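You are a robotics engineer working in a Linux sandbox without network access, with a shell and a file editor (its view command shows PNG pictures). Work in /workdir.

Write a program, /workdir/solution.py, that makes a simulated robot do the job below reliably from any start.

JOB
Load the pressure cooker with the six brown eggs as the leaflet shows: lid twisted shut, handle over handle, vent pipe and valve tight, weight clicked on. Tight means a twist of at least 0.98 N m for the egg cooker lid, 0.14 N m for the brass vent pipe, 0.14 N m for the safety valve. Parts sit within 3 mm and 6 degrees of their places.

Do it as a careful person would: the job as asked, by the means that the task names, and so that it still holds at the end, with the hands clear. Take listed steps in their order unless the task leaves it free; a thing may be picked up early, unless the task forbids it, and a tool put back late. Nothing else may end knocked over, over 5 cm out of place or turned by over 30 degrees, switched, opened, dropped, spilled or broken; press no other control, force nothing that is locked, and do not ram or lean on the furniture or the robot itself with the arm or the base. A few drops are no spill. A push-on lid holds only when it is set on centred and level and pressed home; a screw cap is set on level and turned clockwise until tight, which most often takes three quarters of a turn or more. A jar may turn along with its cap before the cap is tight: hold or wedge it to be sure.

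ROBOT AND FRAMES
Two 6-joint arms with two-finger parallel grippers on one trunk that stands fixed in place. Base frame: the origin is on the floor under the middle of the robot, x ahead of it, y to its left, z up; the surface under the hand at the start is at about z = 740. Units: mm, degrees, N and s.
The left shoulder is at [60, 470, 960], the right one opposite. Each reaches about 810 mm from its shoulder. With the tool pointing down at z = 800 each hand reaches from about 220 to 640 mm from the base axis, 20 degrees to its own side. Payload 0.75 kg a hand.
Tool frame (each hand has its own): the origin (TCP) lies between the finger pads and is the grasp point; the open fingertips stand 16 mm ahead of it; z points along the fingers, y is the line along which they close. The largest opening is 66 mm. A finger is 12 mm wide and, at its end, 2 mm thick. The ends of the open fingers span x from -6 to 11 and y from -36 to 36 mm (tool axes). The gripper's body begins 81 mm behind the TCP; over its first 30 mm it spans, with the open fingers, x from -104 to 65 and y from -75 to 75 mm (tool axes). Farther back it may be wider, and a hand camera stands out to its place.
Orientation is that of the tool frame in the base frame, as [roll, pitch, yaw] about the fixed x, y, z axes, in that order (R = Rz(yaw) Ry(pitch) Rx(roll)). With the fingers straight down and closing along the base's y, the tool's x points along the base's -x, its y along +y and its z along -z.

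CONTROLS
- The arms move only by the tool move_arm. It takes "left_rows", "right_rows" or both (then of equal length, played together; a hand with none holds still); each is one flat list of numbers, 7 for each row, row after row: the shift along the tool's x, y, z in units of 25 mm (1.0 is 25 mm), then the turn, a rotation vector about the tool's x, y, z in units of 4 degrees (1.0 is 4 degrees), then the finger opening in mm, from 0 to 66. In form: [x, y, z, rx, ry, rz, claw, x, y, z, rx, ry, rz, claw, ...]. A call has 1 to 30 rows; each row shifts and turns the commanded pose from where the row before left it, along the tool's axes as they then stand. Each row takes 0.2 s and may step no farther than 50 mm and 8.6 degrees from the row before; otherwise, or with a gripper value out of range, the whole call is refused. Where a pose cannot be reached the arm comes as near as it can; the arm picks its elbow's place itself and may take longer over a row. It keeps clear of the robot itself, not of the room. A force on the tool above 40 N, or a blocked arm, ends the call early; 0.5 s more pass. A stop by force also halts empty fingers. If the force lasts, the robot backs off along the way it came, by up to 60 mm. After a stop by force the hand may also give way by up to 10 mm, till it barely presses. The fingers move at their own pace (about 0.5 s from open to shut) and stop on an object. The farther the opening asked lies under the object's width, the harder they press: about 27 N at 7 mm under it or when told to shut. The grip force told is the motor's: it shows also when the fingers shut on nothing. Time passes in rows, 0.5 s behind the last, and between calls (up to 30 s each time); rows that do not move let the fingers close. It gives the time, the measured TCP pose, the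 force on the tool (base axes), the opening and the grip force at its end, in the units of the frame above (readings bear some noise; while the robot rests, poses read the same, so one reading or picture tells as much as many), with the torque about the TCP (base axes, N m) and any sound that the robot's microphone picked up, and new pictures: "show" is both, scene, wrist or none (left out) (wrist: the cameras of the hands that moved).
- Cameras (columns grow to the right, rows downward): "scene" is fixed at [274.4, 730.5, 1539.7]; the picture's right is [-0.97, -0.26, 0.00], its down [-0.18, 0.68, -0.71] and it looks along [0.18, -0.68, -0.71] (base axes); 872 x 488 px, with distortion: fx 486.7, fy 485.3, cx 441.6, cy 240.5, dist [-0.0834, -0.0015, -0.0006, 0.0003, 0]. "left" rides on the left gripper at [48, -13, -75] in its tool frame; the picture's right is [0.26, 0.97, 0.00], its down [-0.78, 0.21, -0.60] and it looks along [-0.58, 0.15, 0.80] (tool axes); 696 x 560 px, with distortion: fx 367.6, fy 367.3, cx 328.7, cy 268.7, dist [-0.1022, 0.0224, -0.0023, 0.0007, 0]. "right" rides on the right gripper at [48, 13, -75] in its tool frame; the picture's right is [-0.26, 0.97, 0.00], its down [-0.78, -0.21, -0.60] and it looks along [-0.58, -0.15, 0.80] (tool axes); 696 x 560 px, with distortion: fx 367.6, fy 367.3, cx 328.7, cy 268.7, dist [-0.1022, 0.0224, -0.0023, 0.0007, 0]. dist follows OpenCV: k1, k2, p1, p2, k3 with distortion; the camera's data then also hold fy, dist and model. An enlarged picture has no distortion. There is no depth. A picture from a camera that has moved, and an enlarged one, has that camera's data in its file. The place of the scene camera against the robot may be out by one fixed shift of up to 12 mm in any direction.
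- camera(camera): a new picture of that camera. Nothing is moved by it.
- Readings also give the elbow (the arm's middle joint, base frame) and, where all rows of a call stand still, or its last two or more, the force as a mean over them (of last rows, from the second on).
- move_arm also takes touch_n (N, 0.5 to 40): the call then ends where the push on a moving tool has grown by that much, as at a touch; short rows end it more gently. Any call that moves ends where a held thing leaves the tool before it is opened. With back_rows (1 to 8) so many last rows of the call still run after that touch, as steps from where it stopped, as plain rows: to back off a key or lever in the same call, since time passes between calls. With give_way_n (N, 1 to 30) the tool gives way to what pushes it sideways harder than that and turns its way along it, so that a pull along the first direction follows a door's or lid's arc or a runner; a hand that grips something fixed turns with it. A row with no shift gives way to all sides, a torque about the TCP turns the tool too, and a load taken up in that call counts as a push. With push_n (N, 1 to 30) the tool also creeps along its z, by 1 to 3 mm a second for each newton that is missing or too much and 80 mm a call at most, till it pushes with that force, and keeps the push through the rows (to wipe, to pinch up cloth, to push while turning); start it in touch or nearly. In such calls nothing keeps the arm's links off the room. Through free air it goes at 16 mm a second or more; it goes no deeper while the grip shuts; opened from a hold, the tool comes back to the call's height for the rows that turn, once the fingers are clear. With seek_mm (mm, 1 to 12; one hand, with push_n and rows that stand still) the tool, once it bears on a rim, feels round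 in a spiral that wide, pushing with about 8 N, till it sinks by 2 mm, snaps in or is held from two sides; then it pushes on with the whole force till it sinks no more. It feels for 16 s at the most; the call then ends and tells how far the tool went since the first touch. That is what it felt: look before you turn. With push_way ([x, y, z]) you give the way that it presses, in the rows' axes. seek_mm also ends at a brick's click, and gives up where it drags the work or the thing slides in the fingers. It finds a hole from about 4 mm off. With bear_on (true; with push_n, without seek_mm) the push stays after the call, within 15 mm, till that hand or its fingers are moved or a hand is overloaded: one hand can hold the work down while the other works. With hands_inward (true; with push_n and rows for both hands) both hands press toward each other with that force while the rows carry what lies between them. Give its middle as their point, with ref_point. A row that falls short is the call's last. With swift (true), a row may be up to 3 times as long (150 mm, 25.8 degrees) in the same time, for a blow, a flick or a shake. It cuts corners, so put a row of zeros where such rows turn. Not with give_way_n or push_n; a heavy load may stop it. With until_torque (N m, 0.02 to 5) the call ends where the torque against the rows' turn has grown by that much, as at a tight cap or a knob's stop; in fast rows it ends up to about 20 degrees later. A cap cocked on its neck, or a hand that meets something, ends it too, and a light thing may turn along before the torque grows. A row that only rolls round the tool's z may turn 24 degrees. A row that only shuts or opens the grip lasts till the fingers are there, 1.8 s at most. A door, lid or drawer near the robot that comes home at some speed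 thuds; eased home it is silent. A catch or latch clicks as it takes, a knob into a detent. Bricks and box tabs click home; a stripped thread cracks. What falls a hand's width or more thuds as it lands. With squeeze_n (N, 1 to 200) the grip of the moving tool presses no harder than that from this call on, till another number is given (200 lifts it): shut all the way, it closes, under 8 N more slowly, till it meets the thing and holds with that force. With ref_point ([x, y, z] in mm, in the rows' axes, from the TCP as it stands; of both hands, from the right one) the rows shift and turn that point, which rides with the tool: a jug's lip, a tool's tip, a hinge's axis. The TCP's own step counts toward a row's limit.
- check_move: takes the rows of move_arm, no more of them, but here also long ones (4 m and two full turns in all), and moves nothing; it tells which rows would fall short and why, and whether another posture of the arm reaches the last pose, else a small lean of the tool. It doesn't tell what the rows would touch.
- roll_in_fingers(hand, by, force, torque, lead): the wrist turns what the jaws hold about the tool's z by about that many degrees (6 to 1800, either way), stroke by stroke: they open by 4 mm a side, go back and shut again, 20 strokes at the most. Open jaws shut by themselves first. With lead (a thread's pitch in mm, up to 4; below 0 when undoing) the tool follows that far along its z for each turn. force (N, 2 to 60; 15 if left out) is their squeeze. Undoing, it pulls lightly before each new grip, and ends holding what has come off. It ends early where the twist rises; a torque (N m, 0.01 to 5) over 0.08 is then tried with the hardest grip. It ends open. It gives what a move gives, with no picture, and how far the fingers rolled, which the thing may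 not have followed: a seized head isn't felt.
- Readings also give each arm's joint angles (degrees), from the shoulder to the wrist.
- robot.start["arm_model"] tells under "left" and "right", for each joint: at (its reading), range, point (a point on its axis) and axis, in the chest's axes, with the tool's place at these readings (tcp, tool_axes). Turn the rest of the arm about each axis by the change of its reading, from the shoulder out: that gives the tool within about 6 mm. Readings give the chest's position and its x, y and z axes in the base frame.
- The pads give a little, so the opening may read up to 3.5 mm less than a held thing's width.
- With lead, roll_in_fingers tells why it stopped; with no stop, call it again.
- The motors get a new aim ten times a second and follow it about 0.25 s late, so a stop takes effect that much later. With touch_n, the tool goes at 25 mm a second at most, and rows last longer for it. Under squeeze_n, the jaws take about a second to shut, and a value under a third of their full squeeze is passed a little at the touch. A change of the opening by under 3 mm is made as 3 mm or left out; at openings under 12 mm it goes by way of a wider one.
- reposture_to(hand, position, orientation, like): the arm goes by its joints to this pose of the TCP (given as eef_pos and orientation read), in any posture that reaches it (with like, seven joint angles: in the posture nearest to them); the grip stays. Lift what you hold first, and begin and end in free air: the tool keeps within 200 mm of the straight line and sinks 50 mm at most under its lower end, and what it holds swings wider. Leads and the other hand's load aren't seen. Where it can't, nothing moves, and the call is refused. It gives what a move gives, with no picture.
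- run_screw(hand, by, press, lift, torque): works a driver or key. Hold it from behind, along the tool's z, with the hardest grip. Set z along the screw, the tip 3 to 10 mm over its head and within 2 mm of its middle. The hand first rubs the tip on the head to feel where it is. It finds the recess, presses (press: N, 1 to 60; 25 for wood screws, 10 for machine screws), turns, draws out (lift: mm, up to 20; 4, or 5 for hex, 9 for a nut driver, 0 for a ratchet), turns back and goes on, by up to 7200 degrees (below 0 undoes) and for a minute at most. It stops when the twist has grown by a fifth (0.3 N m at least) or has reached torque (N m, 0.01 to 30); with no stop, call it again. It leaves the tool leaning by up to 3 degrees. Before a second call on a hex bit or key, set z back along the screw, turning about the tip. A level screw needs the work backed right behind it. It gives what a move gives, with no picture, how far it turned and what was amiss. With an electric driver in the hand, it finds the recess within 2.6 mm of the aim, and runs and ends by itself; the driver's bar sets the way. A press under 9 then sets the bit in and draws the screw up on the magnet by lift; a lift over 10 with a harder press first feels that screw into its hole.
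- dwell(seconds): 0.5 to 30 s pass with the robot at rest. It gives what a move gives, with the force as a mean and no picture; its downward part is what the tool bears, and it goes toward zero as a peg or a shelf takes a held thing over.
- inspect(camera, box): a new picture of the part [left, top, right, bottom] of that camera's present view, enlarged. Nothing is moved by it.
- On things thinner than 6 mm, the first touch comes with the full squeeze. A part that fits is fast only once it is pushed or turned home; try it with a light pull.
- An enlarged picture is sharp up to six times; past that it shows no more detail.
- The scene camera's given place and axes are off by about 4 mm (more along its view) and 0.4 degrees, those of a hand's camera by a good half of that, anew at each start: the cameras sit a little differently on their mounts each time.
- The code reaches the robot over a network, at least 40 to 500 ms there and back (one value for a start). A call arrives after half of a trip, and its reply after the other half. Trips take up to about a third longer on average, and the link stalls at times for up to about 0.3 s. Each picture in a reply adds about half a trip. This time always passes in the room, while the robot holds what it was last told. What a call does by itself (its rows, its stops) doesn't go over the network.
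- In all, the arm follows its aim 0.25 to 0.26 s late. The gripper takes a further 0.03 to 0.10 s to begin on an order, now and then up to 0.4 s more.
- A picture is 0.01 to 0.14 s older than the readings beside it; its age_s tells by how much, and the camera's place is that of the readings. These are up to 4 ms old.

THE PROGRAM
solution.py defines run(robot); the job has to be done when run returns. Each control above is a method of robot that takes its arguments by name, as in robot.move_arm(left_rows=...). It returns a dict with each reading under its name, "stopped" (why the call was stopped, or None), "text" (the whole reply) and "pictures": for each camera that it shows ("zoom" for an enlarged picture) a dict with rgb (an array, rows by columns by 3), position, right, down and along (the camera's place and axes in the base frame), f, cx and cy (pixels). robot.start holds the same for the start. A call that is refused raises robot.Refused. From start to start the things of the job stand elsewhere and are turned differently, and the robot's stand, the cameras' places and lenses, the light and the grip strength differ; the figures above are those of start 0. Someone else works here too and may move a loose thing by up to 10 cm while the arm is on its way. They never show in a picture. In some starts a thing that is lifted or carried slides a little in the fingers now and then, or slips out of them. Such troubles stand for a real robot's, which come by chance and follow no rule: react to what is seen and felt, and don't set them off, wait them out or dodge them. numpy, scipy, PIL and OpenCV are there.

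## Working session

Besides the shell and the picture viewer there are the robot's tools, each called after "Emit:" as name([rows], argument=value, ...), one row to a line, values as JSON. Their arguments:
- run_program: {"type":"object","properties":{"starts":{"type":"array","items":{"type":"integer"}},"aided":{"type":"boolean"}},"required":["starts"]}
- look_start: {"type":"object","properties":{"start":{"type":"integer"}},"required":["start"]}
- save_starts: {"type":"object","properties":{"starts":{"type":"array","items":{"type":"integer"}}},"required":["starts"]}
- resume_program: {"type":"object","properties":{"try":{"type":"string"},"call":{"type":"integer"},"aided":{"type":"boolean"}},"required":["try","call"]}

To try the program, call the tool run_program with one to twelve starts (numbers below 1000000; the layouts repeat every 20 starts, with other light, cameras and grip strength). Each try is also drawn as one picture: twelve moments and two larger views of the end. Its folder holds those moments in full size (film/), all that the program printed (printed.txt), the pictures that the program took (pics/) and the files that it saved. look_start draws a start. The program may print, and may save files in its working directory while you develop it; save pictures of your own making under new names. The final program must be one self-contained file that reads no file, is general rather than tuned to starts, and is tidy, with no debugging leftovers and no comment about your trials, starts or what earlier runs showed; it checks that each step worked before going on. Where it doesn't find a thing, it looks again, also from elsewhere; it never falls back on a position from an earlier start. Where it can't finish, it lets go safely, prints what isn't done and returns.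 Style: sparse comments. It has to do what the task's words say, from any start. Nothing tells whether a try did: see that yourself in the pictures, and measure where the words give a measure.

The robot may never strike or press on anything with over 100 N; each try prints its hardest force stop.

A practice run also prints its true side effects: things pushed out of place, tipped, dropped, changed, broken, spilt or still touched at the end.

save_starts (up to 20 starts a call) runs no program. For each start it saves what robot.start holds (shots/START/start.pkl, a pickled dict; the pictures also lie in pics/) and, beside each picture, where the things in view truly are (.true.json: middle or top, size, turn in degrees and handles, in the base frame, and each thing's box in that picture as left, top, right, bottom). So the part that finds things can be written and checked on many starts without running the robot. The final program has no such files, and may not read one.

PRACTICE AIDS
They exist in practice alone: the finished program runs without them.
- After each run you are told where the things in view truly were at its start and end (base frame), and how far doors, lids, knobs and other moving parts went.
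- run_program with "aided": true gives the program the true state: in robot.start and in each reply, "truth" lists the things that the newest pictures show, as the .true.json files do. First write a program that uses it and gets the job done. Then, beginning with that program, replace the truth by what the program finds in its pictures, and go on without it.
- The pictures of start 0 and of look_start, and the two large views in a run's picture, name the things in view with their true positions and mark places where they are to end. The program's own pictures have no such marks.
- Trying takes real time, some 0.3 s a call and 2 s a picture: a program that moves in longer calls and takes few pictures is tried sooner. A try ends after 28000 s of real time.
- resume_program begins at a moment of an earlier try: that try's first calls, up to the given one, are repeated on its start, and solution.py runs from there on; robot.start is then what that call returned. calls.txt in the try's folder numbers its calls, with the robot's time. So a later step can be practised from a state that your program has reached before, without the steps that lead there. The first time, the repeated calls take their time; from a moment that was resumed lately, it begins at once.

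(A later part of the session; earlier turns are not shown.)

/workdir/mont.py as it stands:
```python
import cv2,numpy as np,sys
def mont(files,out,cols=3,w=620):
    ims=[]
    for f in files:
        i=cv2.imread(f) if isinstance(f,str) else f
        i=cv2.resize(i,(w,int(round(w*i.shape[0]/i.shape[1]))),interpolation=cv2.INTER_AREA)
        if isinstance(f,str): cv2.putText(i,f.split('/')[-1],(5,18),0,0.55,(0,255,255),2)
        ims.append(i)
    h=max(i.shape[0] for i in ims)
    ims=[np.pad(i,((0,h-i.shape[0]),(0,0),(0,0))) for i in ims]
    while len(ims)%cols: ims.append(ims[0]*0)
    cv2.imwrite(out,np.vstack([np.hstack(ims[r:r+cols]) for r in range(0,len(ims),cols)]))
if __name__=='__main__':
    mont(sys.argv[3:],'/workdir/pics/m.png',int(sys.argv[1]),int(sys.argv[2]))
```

```bash
cd /workdir/runs; for s in 32 33 35; do echo == $s; awk '/checkpoint 10/,/checkpoint 12/' 036_start$s/log.txt | grep -E "roll|NOTE (turn|tight|started)|fingers 0 \{\}|Again|move_arm" | cut -c1-230 | head -40; done
```

```text
== 32
   [461] l fingers 0 {} gap 22.6 force 33.0 at [378.1 371.  782.8]
   [486] roll 300 (12,) {'until_torque': 0.2} ok True turned 298.9 q5 -147.7 lag5 -0.68 M [-0.03, 0.14, 0.15] F [-2.9  4.3  4.8] gap 22.6 grip 32.9 at [428.2  78.1 900.6] t 727.5
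   NOTE started [-0.9 -1.3  2. ]: vent pipe est [428.5  77.3 881.6] yaw 135.4 tilt 0.3 [0.1 0.3] | true [430.  77. 883.] yaw 0 tilt 0 z [875.0, 917.0] 
   [491] roll -300 () {} ok True turned -299.2 q5 151.4 lag5 0.86 M [-0.01, 0.04, -0.05] F [-3.   3.8 -1.4] gap 35.5 grip 0.0 at [427.7  78.  900.8] t 735.5
   [496] l fingers 0 {} gap 22.6 force 32.9 at [428.5  76.6 899.8]
   [499] roll 300 (3.5,) {'until_torque': 0.2} ok True turned 299.9 q5 -148.0 lag5 -0.32 M [0.17, 0.02, 0.14] F [ 2.3 -3.6 -1.5] gap 22.6 grip 33.3 at [429.5  77.5 898.4] t 762.6
   NOTE turn False: vent pipe est [427.8  77.2 881.8] yaw 253.6 tilt 0.0 [-0. -0.] | true [430.  77. 882.] yaw 0 tilt 0 z [874.0, 916.0] 
   [503] roll -300 () {} ok True turned -299.1 q5 151.0 lag5 0.90 M [-0.08, -0.01, -0.1] F [ 0.2  0.1 -0.4] gap 35.5 grip 0.1 at [429.2  77.6 898.3] t 769.3
   [507] l fingers 0 {} gap 22.6 force 33.3 at [428.9  77.2 898.8]
   [510] roll 300 (3.5,) {'until_torque': 0.2} ok True turned 299.9 q5 -149.0 lag5 -0.09 M [0.22, 0.12, 0.14] F [-0.4 -0.5  0.5] gap 22.6 grip 32.2 at [428.9  78.1 897.6] t 794.1
   NOTE turn False: vent pipe est [429.   77.5 881.1] yaw 253.5 tilt 0.1 [-0.1 -0.1] | true [429.  77. 881.] yaw 0 tilt 0 z [873.0, 915.0] 
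   [514] roll -300 () {} ok True turned -299.2 q5 149.9 lag5 0.90 M [0.01, 0.0, -0.06] F [ 0.6  0.  -1. ] gap 35.5 grip 0.0 at [427.3  79.6 894.4] t 800.7
   [520] l fingers 0 {} gap 22.6 force 33.1 at [428.4  78.2 897.4]
   [522] move_arm {'until_torque': 0.2} | stopped in row 28 (left hand): the torque grew by the amount asked; the commanded pose is now the measured one | stopped in row 28 (left hand): the torque grew by the amount asked; the com
   [522] roll 300 (3.5,) {'until_torque': 0.2} ok False turned 197.1 q5 -47.6 lag5 0.00 M [-0.13, -0.04, -0.28] F [-4.7  5.   0.1] gap 22.2 grip 33.1 at [428.2  78.  896.6] t 823.7
   [523] roll -1 () {} ok True turned -0.7 q5 -46.8 lag5 0.25 M [-0.11, -0.16, -0.28] F [-4.2  4.9 -0.9] gap 22.2 grip 33.4 at [428.2  78.  896.6] t 824.8
   [524] move_arm {'until_torque': 0.2} | stopped in row 4 (left hand): the torque grew by the amount asked; the commanded pose is now the measured one | stopped in row 4 (left hand): the torque grew by the amount asked; the comma
   [524] roll 8 (1,) {'until_torque': 0.2} ok False turned 0.6 q5 -47.4 lag5 0.00 M [-0.14, -0.04, -0.11] F [-4.2  5.1 -0.1] gap 22.2 grip 32.7 at [428.2  78.1 896.6] t 826.5
   NOTE turn True: vent pipe est [428.3  78.2 880.6] yaw 251.6 tilt 0.1 [-0.  -0.1] | true [429.  78. 880.] yaw 0 tilt 0 z [872.0, 914.0] 
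   NOTE tight [-0.1  0.2 -0.5]: vent pipe est [428.1  78.3 879. ] yaw 355.4 tilt 0.0 [-0. -0.] | true [429.  78. 880.] yaw 0 tilt 0 z [872.0, 914.0] 
   NOTE tight: lid est [428.1  78.2 841.8] yaw 260.2 tilt 0.2 [ 0.1 -0.2] | true [429.2  77.6 842. ] yaw 260 tilt 0 z [842.0, 896.0] 
   [543] l fingers 0 {} gap 22.2 force 33.0 at [379.1 305.2 783.9]
   [565] roll 300 (12,) {'until_torque': 0.2} ok True turned 299.7 q5 -148.2 lag5 -0.51 M [-0.04, 0.09, 0.09] F [-2.   0.8  3.2] gap 22.2 grip 32.9 at [438.6 135.7 903. ] t 886.6
   NOTE started [-0.3 -0.4  2.3]: safety valve est [438.3 135.4 881.9] yaw 139.3 tilt 1.0 [-0.4  0.9] | true [440. 135. 883.] yaw 49 tilt 0 z [875.0, 899.0] 
   [570] roll -300 () {} ok True turned -299.3 q5 150.9 lag5 0.62 M [-0.03, -0.02, -0.1] F [ 1.6 -0.7 -0.1] gap 36.2 grip 0.0 at [439.5 135.5 903.8] t 894.5
   [577] l fingers 0 {} gap 22.2 force 33.1 at [437.2 137.7 898.5]
   [580] roll 300 (3.5,) {'until_torque': 0.2} ok True turned 299.8 q5 -149.2 lag5 -0.47 M [0.11, -0.12, 0.16] F [-0.9 -0.6  1.2] gap 22.2 grip 32.7 at [435.7 137.5 897.2] t 925.2
   NOTE turn False: safety valve est [437.8 136.2 881.7] yaw 258.7 tilt 0.0 [ 0. -0.] | true [439. 136. 882.] yaw 108 tilt 0 z [874.0, 898.0] 
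   [584] roll -300 () {} ok True turned -299.3 q5 150.0 lag5 0.50 M [0.0, 0.03, -0.11] F [ 3.4 -3.7  0.5] gap 36.2 grip 0.0 at [436.5 136.3 898. ] t 931.9
   [590] l fingers 0 {} gap 22.2 force 32.8 at [437.5 137.8 899.4]
   [593] roll 300 (3.5,) {'until_torque': 0.2} ok True turned 299.8 q5 -150.6 lag5 -0.22 M [0.19, -0.11, 0.12] F [-1.1  0.6 -0.5] gap 22.2 grip 32.9 at [435.9 138.5 898.2] t 958.7
   NOTE turn False: safety valve est [437.4 137.2 880.8] yaw 257.8 tilt 0.0 [ 0. -0.] | true [437. 138. 881.] yaw 167 tilt 0 z [873.0, 897.0] 
   [597] roll -300 () {} ok True turned -299.1 q5 148.5 lag5 0.77 M [0.06, 0.02, -0.09] F [ 2.2 -2.2  0.8] gap 36.2 grip 0.1 at [435.8 138.2 898.9] t 965.4
   [601] l fingers 0 {} gap 22.2 force 32.7 at [436.1 138.2 898.8]
   [603] move_arm {'until_torque': 0.2} | stopped in row 23 (left hand): the torque grew by the amount asked; the commanded pose is now the measured one | stopped in row 23 (left hand): the torque grew by the amount asked; the com
   [603] roll 300 (3.5,) {'until_torque': 0.2} ok False turned 178.7 q5 -30.2 lag5 0.00 M [-0.15, -0.11, -0.33] F [-1.3  2.4  0. ] gap 22.2 grip 32.4 at [436.2 139.5 898.5] t 983.7
   [604] roll -1 () {} ok True turned -1.0 q5 -29.2 lag5 0.03 M [-0.14, -0.02, -0.34] F [-1.3  2.7 -1.1] gap 22.2 grip 33.2 at [436.2 139.6 898.5] t 984.8
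   [605] move_arm {'until_torque': 0.2} | stopped in row 5 (left hand): the torque grew by the amount asked; the commanded pose is now the measured one | stopped in row 5 (left hand): the torque grew by the amount asked; the comma
   [605] roll 8 (1,) {'until_torque': 0.2} ok False turned 1.6 q5 -30.8 lag5 0.00 M [-0.03, -0.17, 0.04] F [-1.4  1.   1.1] gap 22.2 grip 32.5 at [436.2 139.6 898.5] t 986.8
   NOTE turn True: safety valve est [436.  138.2 879.7] yaw 257.1 tilt 0.0 [ 0. -0.] | true [437. 139. 880.] yaw 347 tilt 0 z [872.0, 896.0] 
== 33
   [520] l fingers 0 {} gap 22.5 force 33.3 at [372.5 370.  784.3]
   [540] roll 300 (12,) {'until_torque': 0.2} ok True turned 299.7 q5 -147.1 lag5 -0.43 M [-0.21, 0.07, 0.11] F [-4.2  3.4  3.1] gap 22.5 grip 32.7 at [423.3  69.2 903.4] t 706.4
   NOTE started [0.  0.3 3. ]: vent pipe est [423.9  69.1 882.7] yaw 136.4 tilt 0.1 [0.  0.1] | true [429.  67. 883.] yaw 0 tilt 0 z [875.0, 917.0] 
   [545] roll -300 () {} ok True turned -299.6 q5 152.5 lag5 0.57 M [0.02, 0.08, -0.08] F [-2.7  3.6 -2.4] gap 35.4 grip 0.1 at [423.3  70.2 904.3] t 713.7
   [551] l fingers 0 {} gap 22.5 force 32.6 at [423.6  69.5 901.5]
   [554] roll 300 (3.5,) {'until_torque': 0.2} ok True turned 299.9 q5 -147.6 lag5 0.01 M [-0.04, -0.07, 0.09] F [-4.2  3.9 -0.3] gap 22.5 grip 32.9 at [423.   69.1 900.7] t 739.5
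   NOTE turn False: vent pipe est [423.4  69.2 882. ] yaw 252.0 tilt 0.1 [-0.  0.] | true [430.  68. 882.] yaw 0 tilt 0 z [874.0, 916.0] 
   [558] roll -300 () {} ok True turned -299.5 q5 151.9 lag5 0.63 M [-0.06, -0.03, -0.07] F [-3.6  4.9 -1.3] gap 35.4 grip 0.1 at [423.4  69.8 902.2] t 745.7
   [567] l fingers 0 {} gap 22.5 force 33.1 at [423.9  69.9 900.2]
   [570] roll 300 (3.5,) {'until_torque': 0.2} ok True turned 299.7 q5 -147.9 lag5 -0.05 M [-0.18, -0.06, 0.14] F [-7.   7.4 -0.7] gap 22.3 grip 33.3 at [422.9  69.5 899.3] t 774.7
   NOTE turn False: vent pipe est [423.8  69.2 881.4] yaw 251.4 tilt 0.1 [-0.1 -0. ] | true [430.  68. 881.] yaw 0 tilt 0 z [873.0, 915.0] 
   [574] roll -300 () {} ok True turned -299.2 q5 151.2 lag5 1.12 M [0.01, 0.05, -0.05] F [-1.7  1.9 -1.7] gap 36.3 grip 0.1 at [422.7  70.4 898.8] t 780.9
   [579] l fingers 0 {} gap 22.3 force 32.8 at [423.2  69.8 899.5]
   [582] roll 300 (3.5,) {'until_torque': 0.2} ok True turned 299.3 q5 -147.9 lag5 -0.42 M [-0.93, 0.06, 0.48] F [ 6.3 -7.4 -0.4] gap 19.1 grip 33.9 at [427.1  72.7 899. ] t 810.2
   NOTE turn False: vent pipe est [423.5  69.3 881. ] yaw 251.4 tilt 0.0 [-0. -0.] | true [424.  75. 881.] yaw 0 tilt 0 z [873.0, 915.0] 
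   [586] roll -300 () {} ok True turned -299.2 q5 151.0 lag5 1.35 M [0.17, -0.14, -0.23] F [  3.  -12.8   2.7] gap 35.2 grip 0.0 at [412.7  56.1 901.1] t 816.2
Again: the vent pipe is not between the fingers
Again: there is no way to take the vent pipe
Again: there is no way to take the vent pipe
Again: there is no way to take the vent pipe
Again: there is no way to take the vent pipe
Again: there is no way to take the vent pipe
Again: there is no way to take the vent pipe
== 35
   [462] l fingers 0 {} gap 22.6 force 30.0 at [385.  366.8 783.3]
   [484] roll 300 (12,) {'until_torque': 0.2} ok True turned 298.9 q5 -151.4 lag5 -0.60 M [-0.13, 0.1, 0.13] F [ 0.  -1.4  8.7] gap 22.6 grip 30.2 at [433.2  72.1 902.3] t 591.8
   NOTE started [ 0.3 -0.   2.6]: vent pipe est [433.2  72.2 882.4] yaw 137.4 tilt 0.5 [-0.5  0.2] | true [431.  76. 883.] yaw 0 tilt 0 z [875.0, 917.0] 
   [489] roll -300 () {} ok True turned -299.3 q5 147.8 lag5 0.85 M [0.06, 0.06, -0.09] F [ 7.9 -7.8  0.2] gap 35.5 grip 0.0 at [434.3  71.9 902.2] t 598.3
   [498] l fingers 0 {} gap 22.6 force 30.5 at [433.2  72.8 899.4]
   [501] roll 300 (3.5,) {'until_torque': 0.2} ok True turned 299.7 q5 -152.1 lag5 -0.26 M [-0.13, 0.03, 0.1] F [ 5.2 -5.9  1.4] gap 22.6 grip 29.7 at [432.7  72.9 898.3] t 626.5
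   NOTE turn False: vent pipe est [432.9  72.5 882.4] yaw 253.9 tilt 0.0 [-0.  0.] | true [431.  77. 882.] yaw 0 tilt 0 z [874.0, 916.0] 
   [505] roll -300 () {} ok True turned -299.2 q5 147.0 lag5 0.93 M [0.1, 0.0, -0.11] F [ 5.9 -6.2  1.5] gap 35.5 grip 0.1 at [434.   72.  898.6] t 632.2
   [510] l fingers 0 {} gap 22.6 force 29.7 at [433.1  73.  898.9]
   [513] roll 300 (3.5,) {'until_torque': 0.2} ok True turned 299.2 q5 -152.2 lag5 -0.51 M [-0.42, -0.07, 0.14] F [-2.8  3.   0.2] gap 22.6 grip 30.2 at [433.3  72.9 897.8] t 658.3
   NOTE turn False: vent pipe est [433.1  73.1 881.6] yaw 253.7 tilt 0.0 [-0. -0.] | true [431.  77. 881.] yaw 0 tilt 0 z [873.0, 915.0] 
   [517] roll -300 () {} ok True turned -299.1 q5 146.7 lag5 1.05 M [0.02, -0.01, -0.11] F [ 8.4 -8.5  1.1] gap 35.5 grip 0.0 at [434.   72.1 897.2] t 663.9
   [526] l fingers 0 {} gap 22.6 force 29.9 at [433.5  71.8 900.2]
   [529] move_arm {'until_torque': 0.2} | stopped in row 22 (left hand): the held thing left the tool; the commanded pose is now the measured one | stopped in row 22 (left hand): the held thing left the tool; the commanded pose is
   [529] roll 300 (3.5,) {'until_torque': 0.2} ok False turned 283.8 q5 -137.2 lag5 0.00 M [0.03, -0.06, 0.09] F [ 1.6 -0.4 -1.7] gap 0.0 grip 23.4 at [439.4  75.5 900.5] t 695.3
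   [530] roll -1 () {} ok True turned -0.5 q5 -136.7 lag5 0.50 M [0.08, 0.0, -0.1] F [ 1.7 -1.5  0.1] gap 0.0 grip 23.4 at [439.4  75.4 900.5] t 696.2
   [531] roll 8 (1,) {'until_torque': 0.2} ok True turned 7.1 q5 -143.7 lag5 -0.43 M [-0.11, -0.03, 0.09] F [-1.   1.2 -0.8] gap 0.0 grip 22.9 at [439.7  75.7 900.5] t 699.0
   NOTE turn False: vent pipe est [432.8  73.  880.8] yaw 253.4 tilt 0.0 [ 0. -0.] | true [421.  79. 880.] yaw 0 tilt 0 z [872.0, 914.0] 
   [534] roll -300 () {} ok True turned -299.1 q5 155.2 lag5 0.66 M [-0.09, 0.01, -0.09] F [ 0.5 -0.1  0.2] gap 36.0 grip 0.0 at [438.2  74.4 900.3] t 703.7
Again: the vent pipe is not between the fingers
Again: there is no way to take the vent pipe
Again: there is no way to take the vent pipe
Again: there is no way to take the vent pipe
Again: there is no way to take the vent pipe
Again: there is no way to take the vent pipe
Again: there is no way to take the vent pipe
```

```bash
cd /workdir/runs; tail -5 036_start31/calls.txt | cut -c1-300; echo; awk '/checkpoint 08/,/checkpoint 10/' 036_start33/log.txt | grep -v "^   \[.*\] [lr] n[0-9].*supp" | cut -c1-250
```

```text
557 686.8 s move_arm
558 687.6 s move_arm
559 688.8 s move_arm
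560 689.6 s move_arm
561 690.9 s move_arm

== checkpoint 08 call 380
   [381] r n6 at [ 299.8 -219.4  915.7] lag [ 1.6  0.1 -3.1 -0.5  0.2 -0.3] F [ 4.9  5.5 -0.5] M [-0.03, 0.01, -0.03] gap 65.8
  look 68 [382] right at [ 299.8 -219.4  915.7]
     lid 0.60/0/34 [541.4 273.4 752. ] 215.8; pot 0.68/1/337 [ 438.2 -105.4  751.6] 219.9; egg 0.69/1/52; egg 0.77/1/25; egg 0.89/1/56; egg 0.88/1/58; egg 0.75/0/53
   [383] r n3 at [ 300.5 -220.9  871.9] lag [ 1.1  1.3  0.7  0.1  0.2 -0.3] F [-1.  -1.9  3. ] M [0.07, -0.04, 0.03] gap 44.9
  look 69 [384] right at [ 300.5 -220.9  871.9]
     pot 0.66/4/317 [ 442.6 -103.7  751.6] 219.8; NO egg 0.19/0/25; egg 0.76/4/39; egg 0.79/2/56; egg 0.78/1/48
   [391] r fingers 0 {'squeeze_n': 200} gap 29.9 force 32.5 at [ 306.  -215.8  827.2]
   [392] r fingers 0 {} gap 29.9 force 32.6 at [ 306.  -215.8  827.2]
   [393] l n25 at [487.3 233.5 887.7] lag [ 1.6  2.   2.5 -0.3 -0.7  0.6] F [-10.3   5.1  -0.8] M [0.03, -0.06, 0.08] gap 66.0
  look 70 [394] left at [487.3 233.5 887.7]
     lid 0.84/1/151 [542.1 272.9 752. ] 215.8; pot 0.73/2/56 [ 442.4 -100.2  751.6] 220.0; safety valve 0.82/2/71 [371.3 305.2 763.9] 1.5
   [395] l n3 at [488.3 233.9 851. ] lag [ 1.2  1.2 -1.   0.1 -0.   0.5] F [-0.2 -0.2  3.2] M [-0.07, -0.02, -0.02] gap 43.0
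  look 71 [396] left at [488.3 233.9 851. ]
     lid 0.85/4/176 [542.4 272.7 752.1] 215.8; safety valve 0.85/3/73 [371.6 304.9 763.8] 1.7
   [403] l fingers 0 {'squeeze_n': 200} gap 27.6 force 32.9 at [489.4 233.9 804.8]
   [404] l fingers 0 {} gap 27.6 force 33.4 at [489.4 233.9 804.8]
   NOTE gripped: lid est [542.3 272.8 752.1] yaw 215.8 tilt 0.1 [-0.1 -0.1] | true [549.9 269.6 752. ] yaw 215 tilt 0 z [752.0, 806.0] 
   [406] l n16 at [490.3 234.  944.2] lag [-0.8 -0.3 10.9 -0.4 -1.1  0.2] F [-0.5  0.  -7.3] M [-0.17, 0.01, -0.07] gap 27.6
  look 72 [407] left at [490.3 234.  944.2]
     lid 0.84/1/146 [76.9 -0.2 32.5] 179.8 t15.9; pot 0.59/1/21 [ 441.8 -100.6  751.6] 219.9
   NOTE lifted: lid est [542.8 273.1 891.6] yaw 215.8 tilt 0.9 [ 0.4 -0.8] | true [550.9 269.6 888. ] yaw 215 tilt 1 z [888.0, 948.0] 
   [416] r fingers 56 {} gap 55.9 force 0.0 at [ 397.1 -101.7  827.4]
   [417] r n6 at [ 396.6 -102.3  913.7] lag [ 0.5  0.6  3.7  0.4 -0.4  0.1] F [ 1.3  0.9 -4.1] M [0.06, -0.01, -0.01] gap 55.9
   [418] r n4 at [ 400.6  -91.9 1018.7] lag [-0.8 -1.3  1.3  0.2  0.1  0.3] F [-0.7  0.4 -2.6] M [0.0, -0.06, -0.09] gap 55.9
  look 73 [419] right at [ 400.6  -91.9 1018.7]
     lid 0.77/1/138 [77.  -0.2 32.7] 179.8 t15.7; pot 0.88/2/232 [425.6  68.2 752. ] 260.2; rack 0.70/1/31 [426.1  68.7 757.1] 49.4; egg 0.50/0/44; egg 0.88/0/52; egg 0.73/0/80; egg 0.72/0/62; egg 0.85/1/49; egg 0.55/1/56
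   NOTE slid: pot est [425.4  68.2 751.9] yaw 260.3 tilt 0.1 [-0.   0.1] | true [431.4  65.8 752. ] yaw 260 tilt 0 z [752.0, 852.0] 
   [421] r n6 at [ 263.7 -126.6  982.7] lag [ 1.9  2.6 -2.9 -0.1  0.4 -0.4] F [ 3.6  6.4 -0.2] M [-0.04, 0.08, 0.06] gap 65.8
  look 74 [422] right at [ 263.7 -126.6  982.7]
     lid 0.65/1/99 [77.  -0.2 32.3] 179.9 t15.5; pot 0.67/1/257 [425.3  68.4 752. ] 260.1; egg 0.67/0/30; egg 0.76/0/32; egg 0.74/0/63; egg 0.85/0/65
   [423] l n16 at [442.3   6.5 962.7] lag [ 0.5 -1.5 -3.5 -0.2  0.3 -0.2] F [-10.2  13.2  -5.8] M [-0.1, 0.02, -0.04] gap 27.6
   [424] l n5 at [442.4   5.  933. ] lag [ 0.7  0.4  1.  -0.1 -0.  -0.1] F [ 0.8 -2.  -0.6] M [-0.03, -0.03, 0.12] gap 27.6
  look 75 [425] left at [442.4   5.  933. ]
     lid 0.76/1/145 [77.1 -0.2 33. ] 180.1 t15.3
  look 76 [426] right at [ 262.3 -128.   982. ]
     lid 0.72/6/175 [77.1 -0.1 33.2] 180.5 t15.7; pot 0.68/3/186 [425.   68.1 752. ] 260.1; egg 0.67/0/30; egg 0.55/0/23
   NOTE over: lid est [426.   68.6 880. ] yaw 285.0 tilt 0.3 [-0.2 -0.2] | true [431.9  66.5 879. ] yaw 285 tilt 0 z [879.0, 933.0] 
  look 77 [430] right at [ 261.8 -128.3  982.4]
     lid 0.74/3/175 [77.1 -0.1 33.4] 180.8 t15.6; pot 0.68/1/135 [425.  68. 752.] 260.1
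   NOTE close: lid est [425.4  68.7 859.5] yaw 285.0 tilt 0.1 [ 0.1 -0.1] | true [431.9  67.5 859. ] yaw 285 tilt 0 z [859.0, 914.0] 
   [432] l n1 at [443.    7.2 907.5] lag [ 0.4 -1.9  1.4 -0.4 -0.3 -0.1] F [-1.6  2.7 -5.3] M [-0.19, -0.07, -0.06] gap 27.6
   [433] l n1 at [444.3   4.2 913.7] lag [-0.7  1.1 -4.9  0.5  0.1  0. ] F [-7.3  8.2 -5.5] M [-0.2, -0.13, 0.01] gap 27.6
   [434] l n2 at [444.7   5.9 907.3] lag [-1.2 -0.5  1.5 -0.   0.2  0. ] F [-0.9  2.1 -1.4] M [-0.12, -0.02, -0.03] gap 27.6
   [435] l n1 at [444.9   4.2 909.7] lag [-1.3  1.2 -0.9  0.4  0.3 -0. ] F [ 1.3 -0.9 -1.6] M [0.0, -0.05, -0.07] gap 27.6
   [436] l n1 at [444.3   5.2 909.1] lag [-0.8  0.1 -0.2  0.   0.1 -0.1] F [ 6.6 -4.9 -1.7] M [-0.14, -0.05, -0.1] gap 27.6
   NOTE set down: lid est [424.5  68.7 842.5] yaw 285.6 tilt 0.2 [ 0.1 -0.1] | true [429.9  66.2 842. ] yaw 286 tilt 0 z [842.0, 897.0] 
   [443] l fingers 50 {} gap 49.7 force 0.1 at [443.6   3.5 893.1]
   [444] l n9 at [445.1   1.8 973.7] lag [ -1.5   1.7 -10.8   1.2   0.9  -0.3] F [-10.5  13.3  -3.2] M [-0.04, -0.08, -0.04] gap 49.7
  look 78 [445] right at [ 260.9 -129.   983.1]
     lid 0.82/0/167 [424.7  68.7 842.2] 285.4; pot 0.66/2/77 [424.1  68.9 752. ] 259.3
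  look 79 [446] left at [445.1   1.7 973.6]
     lid 0.82/12/145 [424.3  69.  842.1] 286.0; pot 0.82/1/27 [424.6  68.2 752.1] 260.0
   NOTE released [-0.9 -0.1 89.9] 26.0: lid est [424.4  69.  842. ] yaw 286.0 tilt 0.1 [-0.1  0.1] | true [429.9  67.2 842. ] yaw 286 tilt 0 z [842.0, 897.0] 
   NOTE released: pot est [424.6  68.2 752.1] yaw 260.0 tilt 0.1 [-0.1 -0. ] | true [429.4  66.8 752. ] yaw 260 tilt 0 z [752.0, 852.0] 
== checkpoint 09 call 448
   [449] l n7 at [443.9 189.  929.9] lag [ 1.5 -3.   2.1  0.4 -0.3 -0.1] F [ 8.6 -4.6 -0.6] M [0.08, 0.07, 0.0] gap 65.5
   [450] l n1 at [445.1 185.6 927.6] lag [ 0.3  0.8  1.5  0.  -0.2  0.1] F [-7.5  3.7 -1.6] M [-0.03, -0.07, -0.03] gap 65.5
  look 80 [451] left at [445.1 185.6 927.6]
     lid 0.74/5/243 [424.   68.1 842.1] 286.1; pot 0.80/5/64 [424.5  68.2 752.1] 260.0
   [452] l n3 at [444.1 185.2 890.4] lag [ 1.1  0.9 -1.3 -0.1  0.1 -0. ] F [ 1.5 -1.1  2.8] M [0.09, 0.01, 0.05] gap 65.5
  look 81 [453] left at [444.1 185.2 890.4]
     NO lid 0.49/1/207 [424.1  67.9 842.3] 286.2; pot 0.57/2/109 [424.4  68.3 752.1] 260.1
   [460] l fingers 0 {'squeeze_n': 200} gap 59.8 force 32.7 at [445.4 187.  843.8]
   [461] l fingers 0 {} gap 59.8 force 33.5 at [445.4 187.  843.7]
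   [462] r n10 at [463.  -81.7 956.8] lag [-2.9  0.6  6.4  0.2 -0.6  0.3] F [-10.6  -9.7  -3.7] M [-0.04, -0.03, -0.09] gap 65.8
  look 82 [463] right at [463.  -81.7 956.8]
     lid 0.82/3/246 [424.4  68.4 842.3] 286.1; pot 0.70/5/55 [425.3  59.6 752.1] 259.8
   [464] r n3 at [465.9 -84.6 918.3] lag [ 0.1 -0.2  5.   0.6 -0.8 -0.3] F [12.2 12.   1.2] M [0.03, 0.05, -0.09] gap 43.7
  look 83 [465] right at [465.9 -84.6 918.3]
     lid 0.79/6/224 [424.2  68.6 842.9] 286.2; pot 0.89/3/58 [425.1  69.  752.1] 260.5
   NOTE ready: lid est [424.2  68.8 842.7] yaw 286.2 tilt 0.4 [-0.2  0.3] | true [429.9  66.2 842. ] yaw 286 tilt 0 z [842.0, 897.0] 
   NOTE turning: lid est [424.2  68.8 842.7] yaw 286.2 tilt 0.4 [-0.2  0.3] | true [430.2  67.  843. ] yaw 257 tilt 0 z [843.0, 897.0] 
   NOTE turning: pot est [425.1  69.  752.1] yaw 260.5 tilt 0.1 [-0.1 -0. ] | true [429.4  66.8 752. ] yaw 260 tilt 0 z [752.0, 852.0] 
   [476] r fingers 66 {} gap 65.8 force 0.0 at [385.  -78.8 877.6]
   [477] l fingers 66 {} gap 66.0 force 0.2 at [445.4 188.  843.1]
   [478] l n5 at [446.2 187.8 915.2] lag [-0.9  0.1 -2.   0.1  0.2  0.2] F [-0.1  0.4 -4.7] M [-0.09, -0.05, -0.05] gap 66.0
   [479] r n4 at [385.  -79.5 938.2] lag [ 0.1  0.9 -0.1 -0.1  0.3  0.1] F [ 1.5 -0.4 -4.1] M [0.06, -0.02, -0.02] gap 65.8
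  look 84 [480] left at [446.5 188.1 915.5]
     lid 0.65/3/234 [423.8  67.2 842. ] 257.2; pot 0.75/15/73 [424.   69.4 752.1] 259.5
  look 85 [481] right at [385.  -79.5 938.2]
     lid 0.85/1/247 [424.2  69.  842.2] 257.3
   NOTE turned: lid est [424.2  69.  842.2] yaw 257.3 tilt 0.1 [-0.1 -0. ] | true [430.2  67.  842. ] yaw 257 tilt 0 z [842.0, 897.0] 
   NOTE turned: pot est [424.2  69.7 752.1] yaw 259.6 tilt 0.1 [-0.1 -0. ] | true [429.4  66.8 752. ] yaw 260 tilt 0 z [752.0, 852.0] 
   [484] r n3 at [395.7 -64.2 941.1] lag [-0.2 -0.  -3.5 -0.2  0.  -0.2] F [1.1 0.4 3.2] M [-0.02, 0.08, 0.07] gap 65.8
   [485] r n1 at [395.4 -66.2 931.1] lag [ 0.1  1.9  2.   0.3 -0.1 -0. ] F [-3.4 -5.2 -0.3] M [0.06, 0.04, 0.09] gap 65.8
  look 86 [486] right at [395.4 -66.2 931.1]
     lid 0.60/12/233 [424.3  69.2 842.4] 257.3
   [487] r n3 at [395.1 -64.  896.2] lag [ 0.4 -0.1 -3.   0.2  0.2  0.1] F [1.4 0.7 2.8] M [-0.02, 0.09, 0.03] gap 65.8
  look 87 [488] right at [395.1 -64.  896.2]
     lid 0.72/1/266 [424.2  69.1 842.5] 257.3
   [495] r fingers 0 {'squeeze_n': 20} gap 30.6 force 16.9 at [395.3 -65.5 846.9]
   [496] r fingers 0 {} gap 30.6 force 19.2 at [395.3 -65.5 846.9]
   [498] r fingers 0 {'squeeze_n': 20} gap 29.9 force 17.2 at [395.2 -65.2 847. ]
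   [499] r fingers 0 {} gap 29.9 force 17.2 at [395.2 -65.2 847. ]
   NOTE tight -3.4: lid est [424.2  69.1 842.5] yaw 257.3 tilt 0.1 [0.  0.1] | true [430.1  66.5 842. ] yaw 255 tilt 0 z [842.0, 897.0] 
   NOTE tight: pot est [424.1  69.7 752.2] yaw 259.6 tilt 0.0 [-0. -0.] | true [429.4  66.8 752. ] yaw 260 tilt 0 z [752.0, 852.0] 
   [502] r fingers 66 {} gap 66.0 force 0.1 at [395.8 -65.7 847.3]
   [503] r n6 at [395.1 -66.  932.3] lag [ 0.8  0.4  0.2 -0.1 -0.  -0. ] F [ 0.6  0.8 -3.7] M [0.05, -0.11, -0.08] gap 66.0
Not right: the lid does not come tight with its handle over the pot's
  look 88 [504] right at [395.1 -66.  932.3]
     lid 0.73/1/228 [424.7  69.1 841.8] 255.9
   [505] r n3 at [394.9 -65.8 981. ] lag [ 0.2 -0.2 -1.  -0.  -0.  -0. ] F [ 0.3  1.2 -4. ] M [0.02, -0.1, -0.06] gap 66.0
   [506] r n14 at [ 257.1 -397.9 1060. ] lag [ 3.1 -1.8  0.2 -1.1  0.8  0.2] F [4.  2.5 2.8] M [-0.04, -0.06, -0.07] gap 66.0
== checkpoint 10 call 506
```

```bash
cd /workdir; python3 mont.py 2 900 runs/036_start36/look005.jpg runs/036_start36/look006.jpg runs/036_start36/look007.jpg runs/036_start36/look015.jpg
```

```text
(no output)
```

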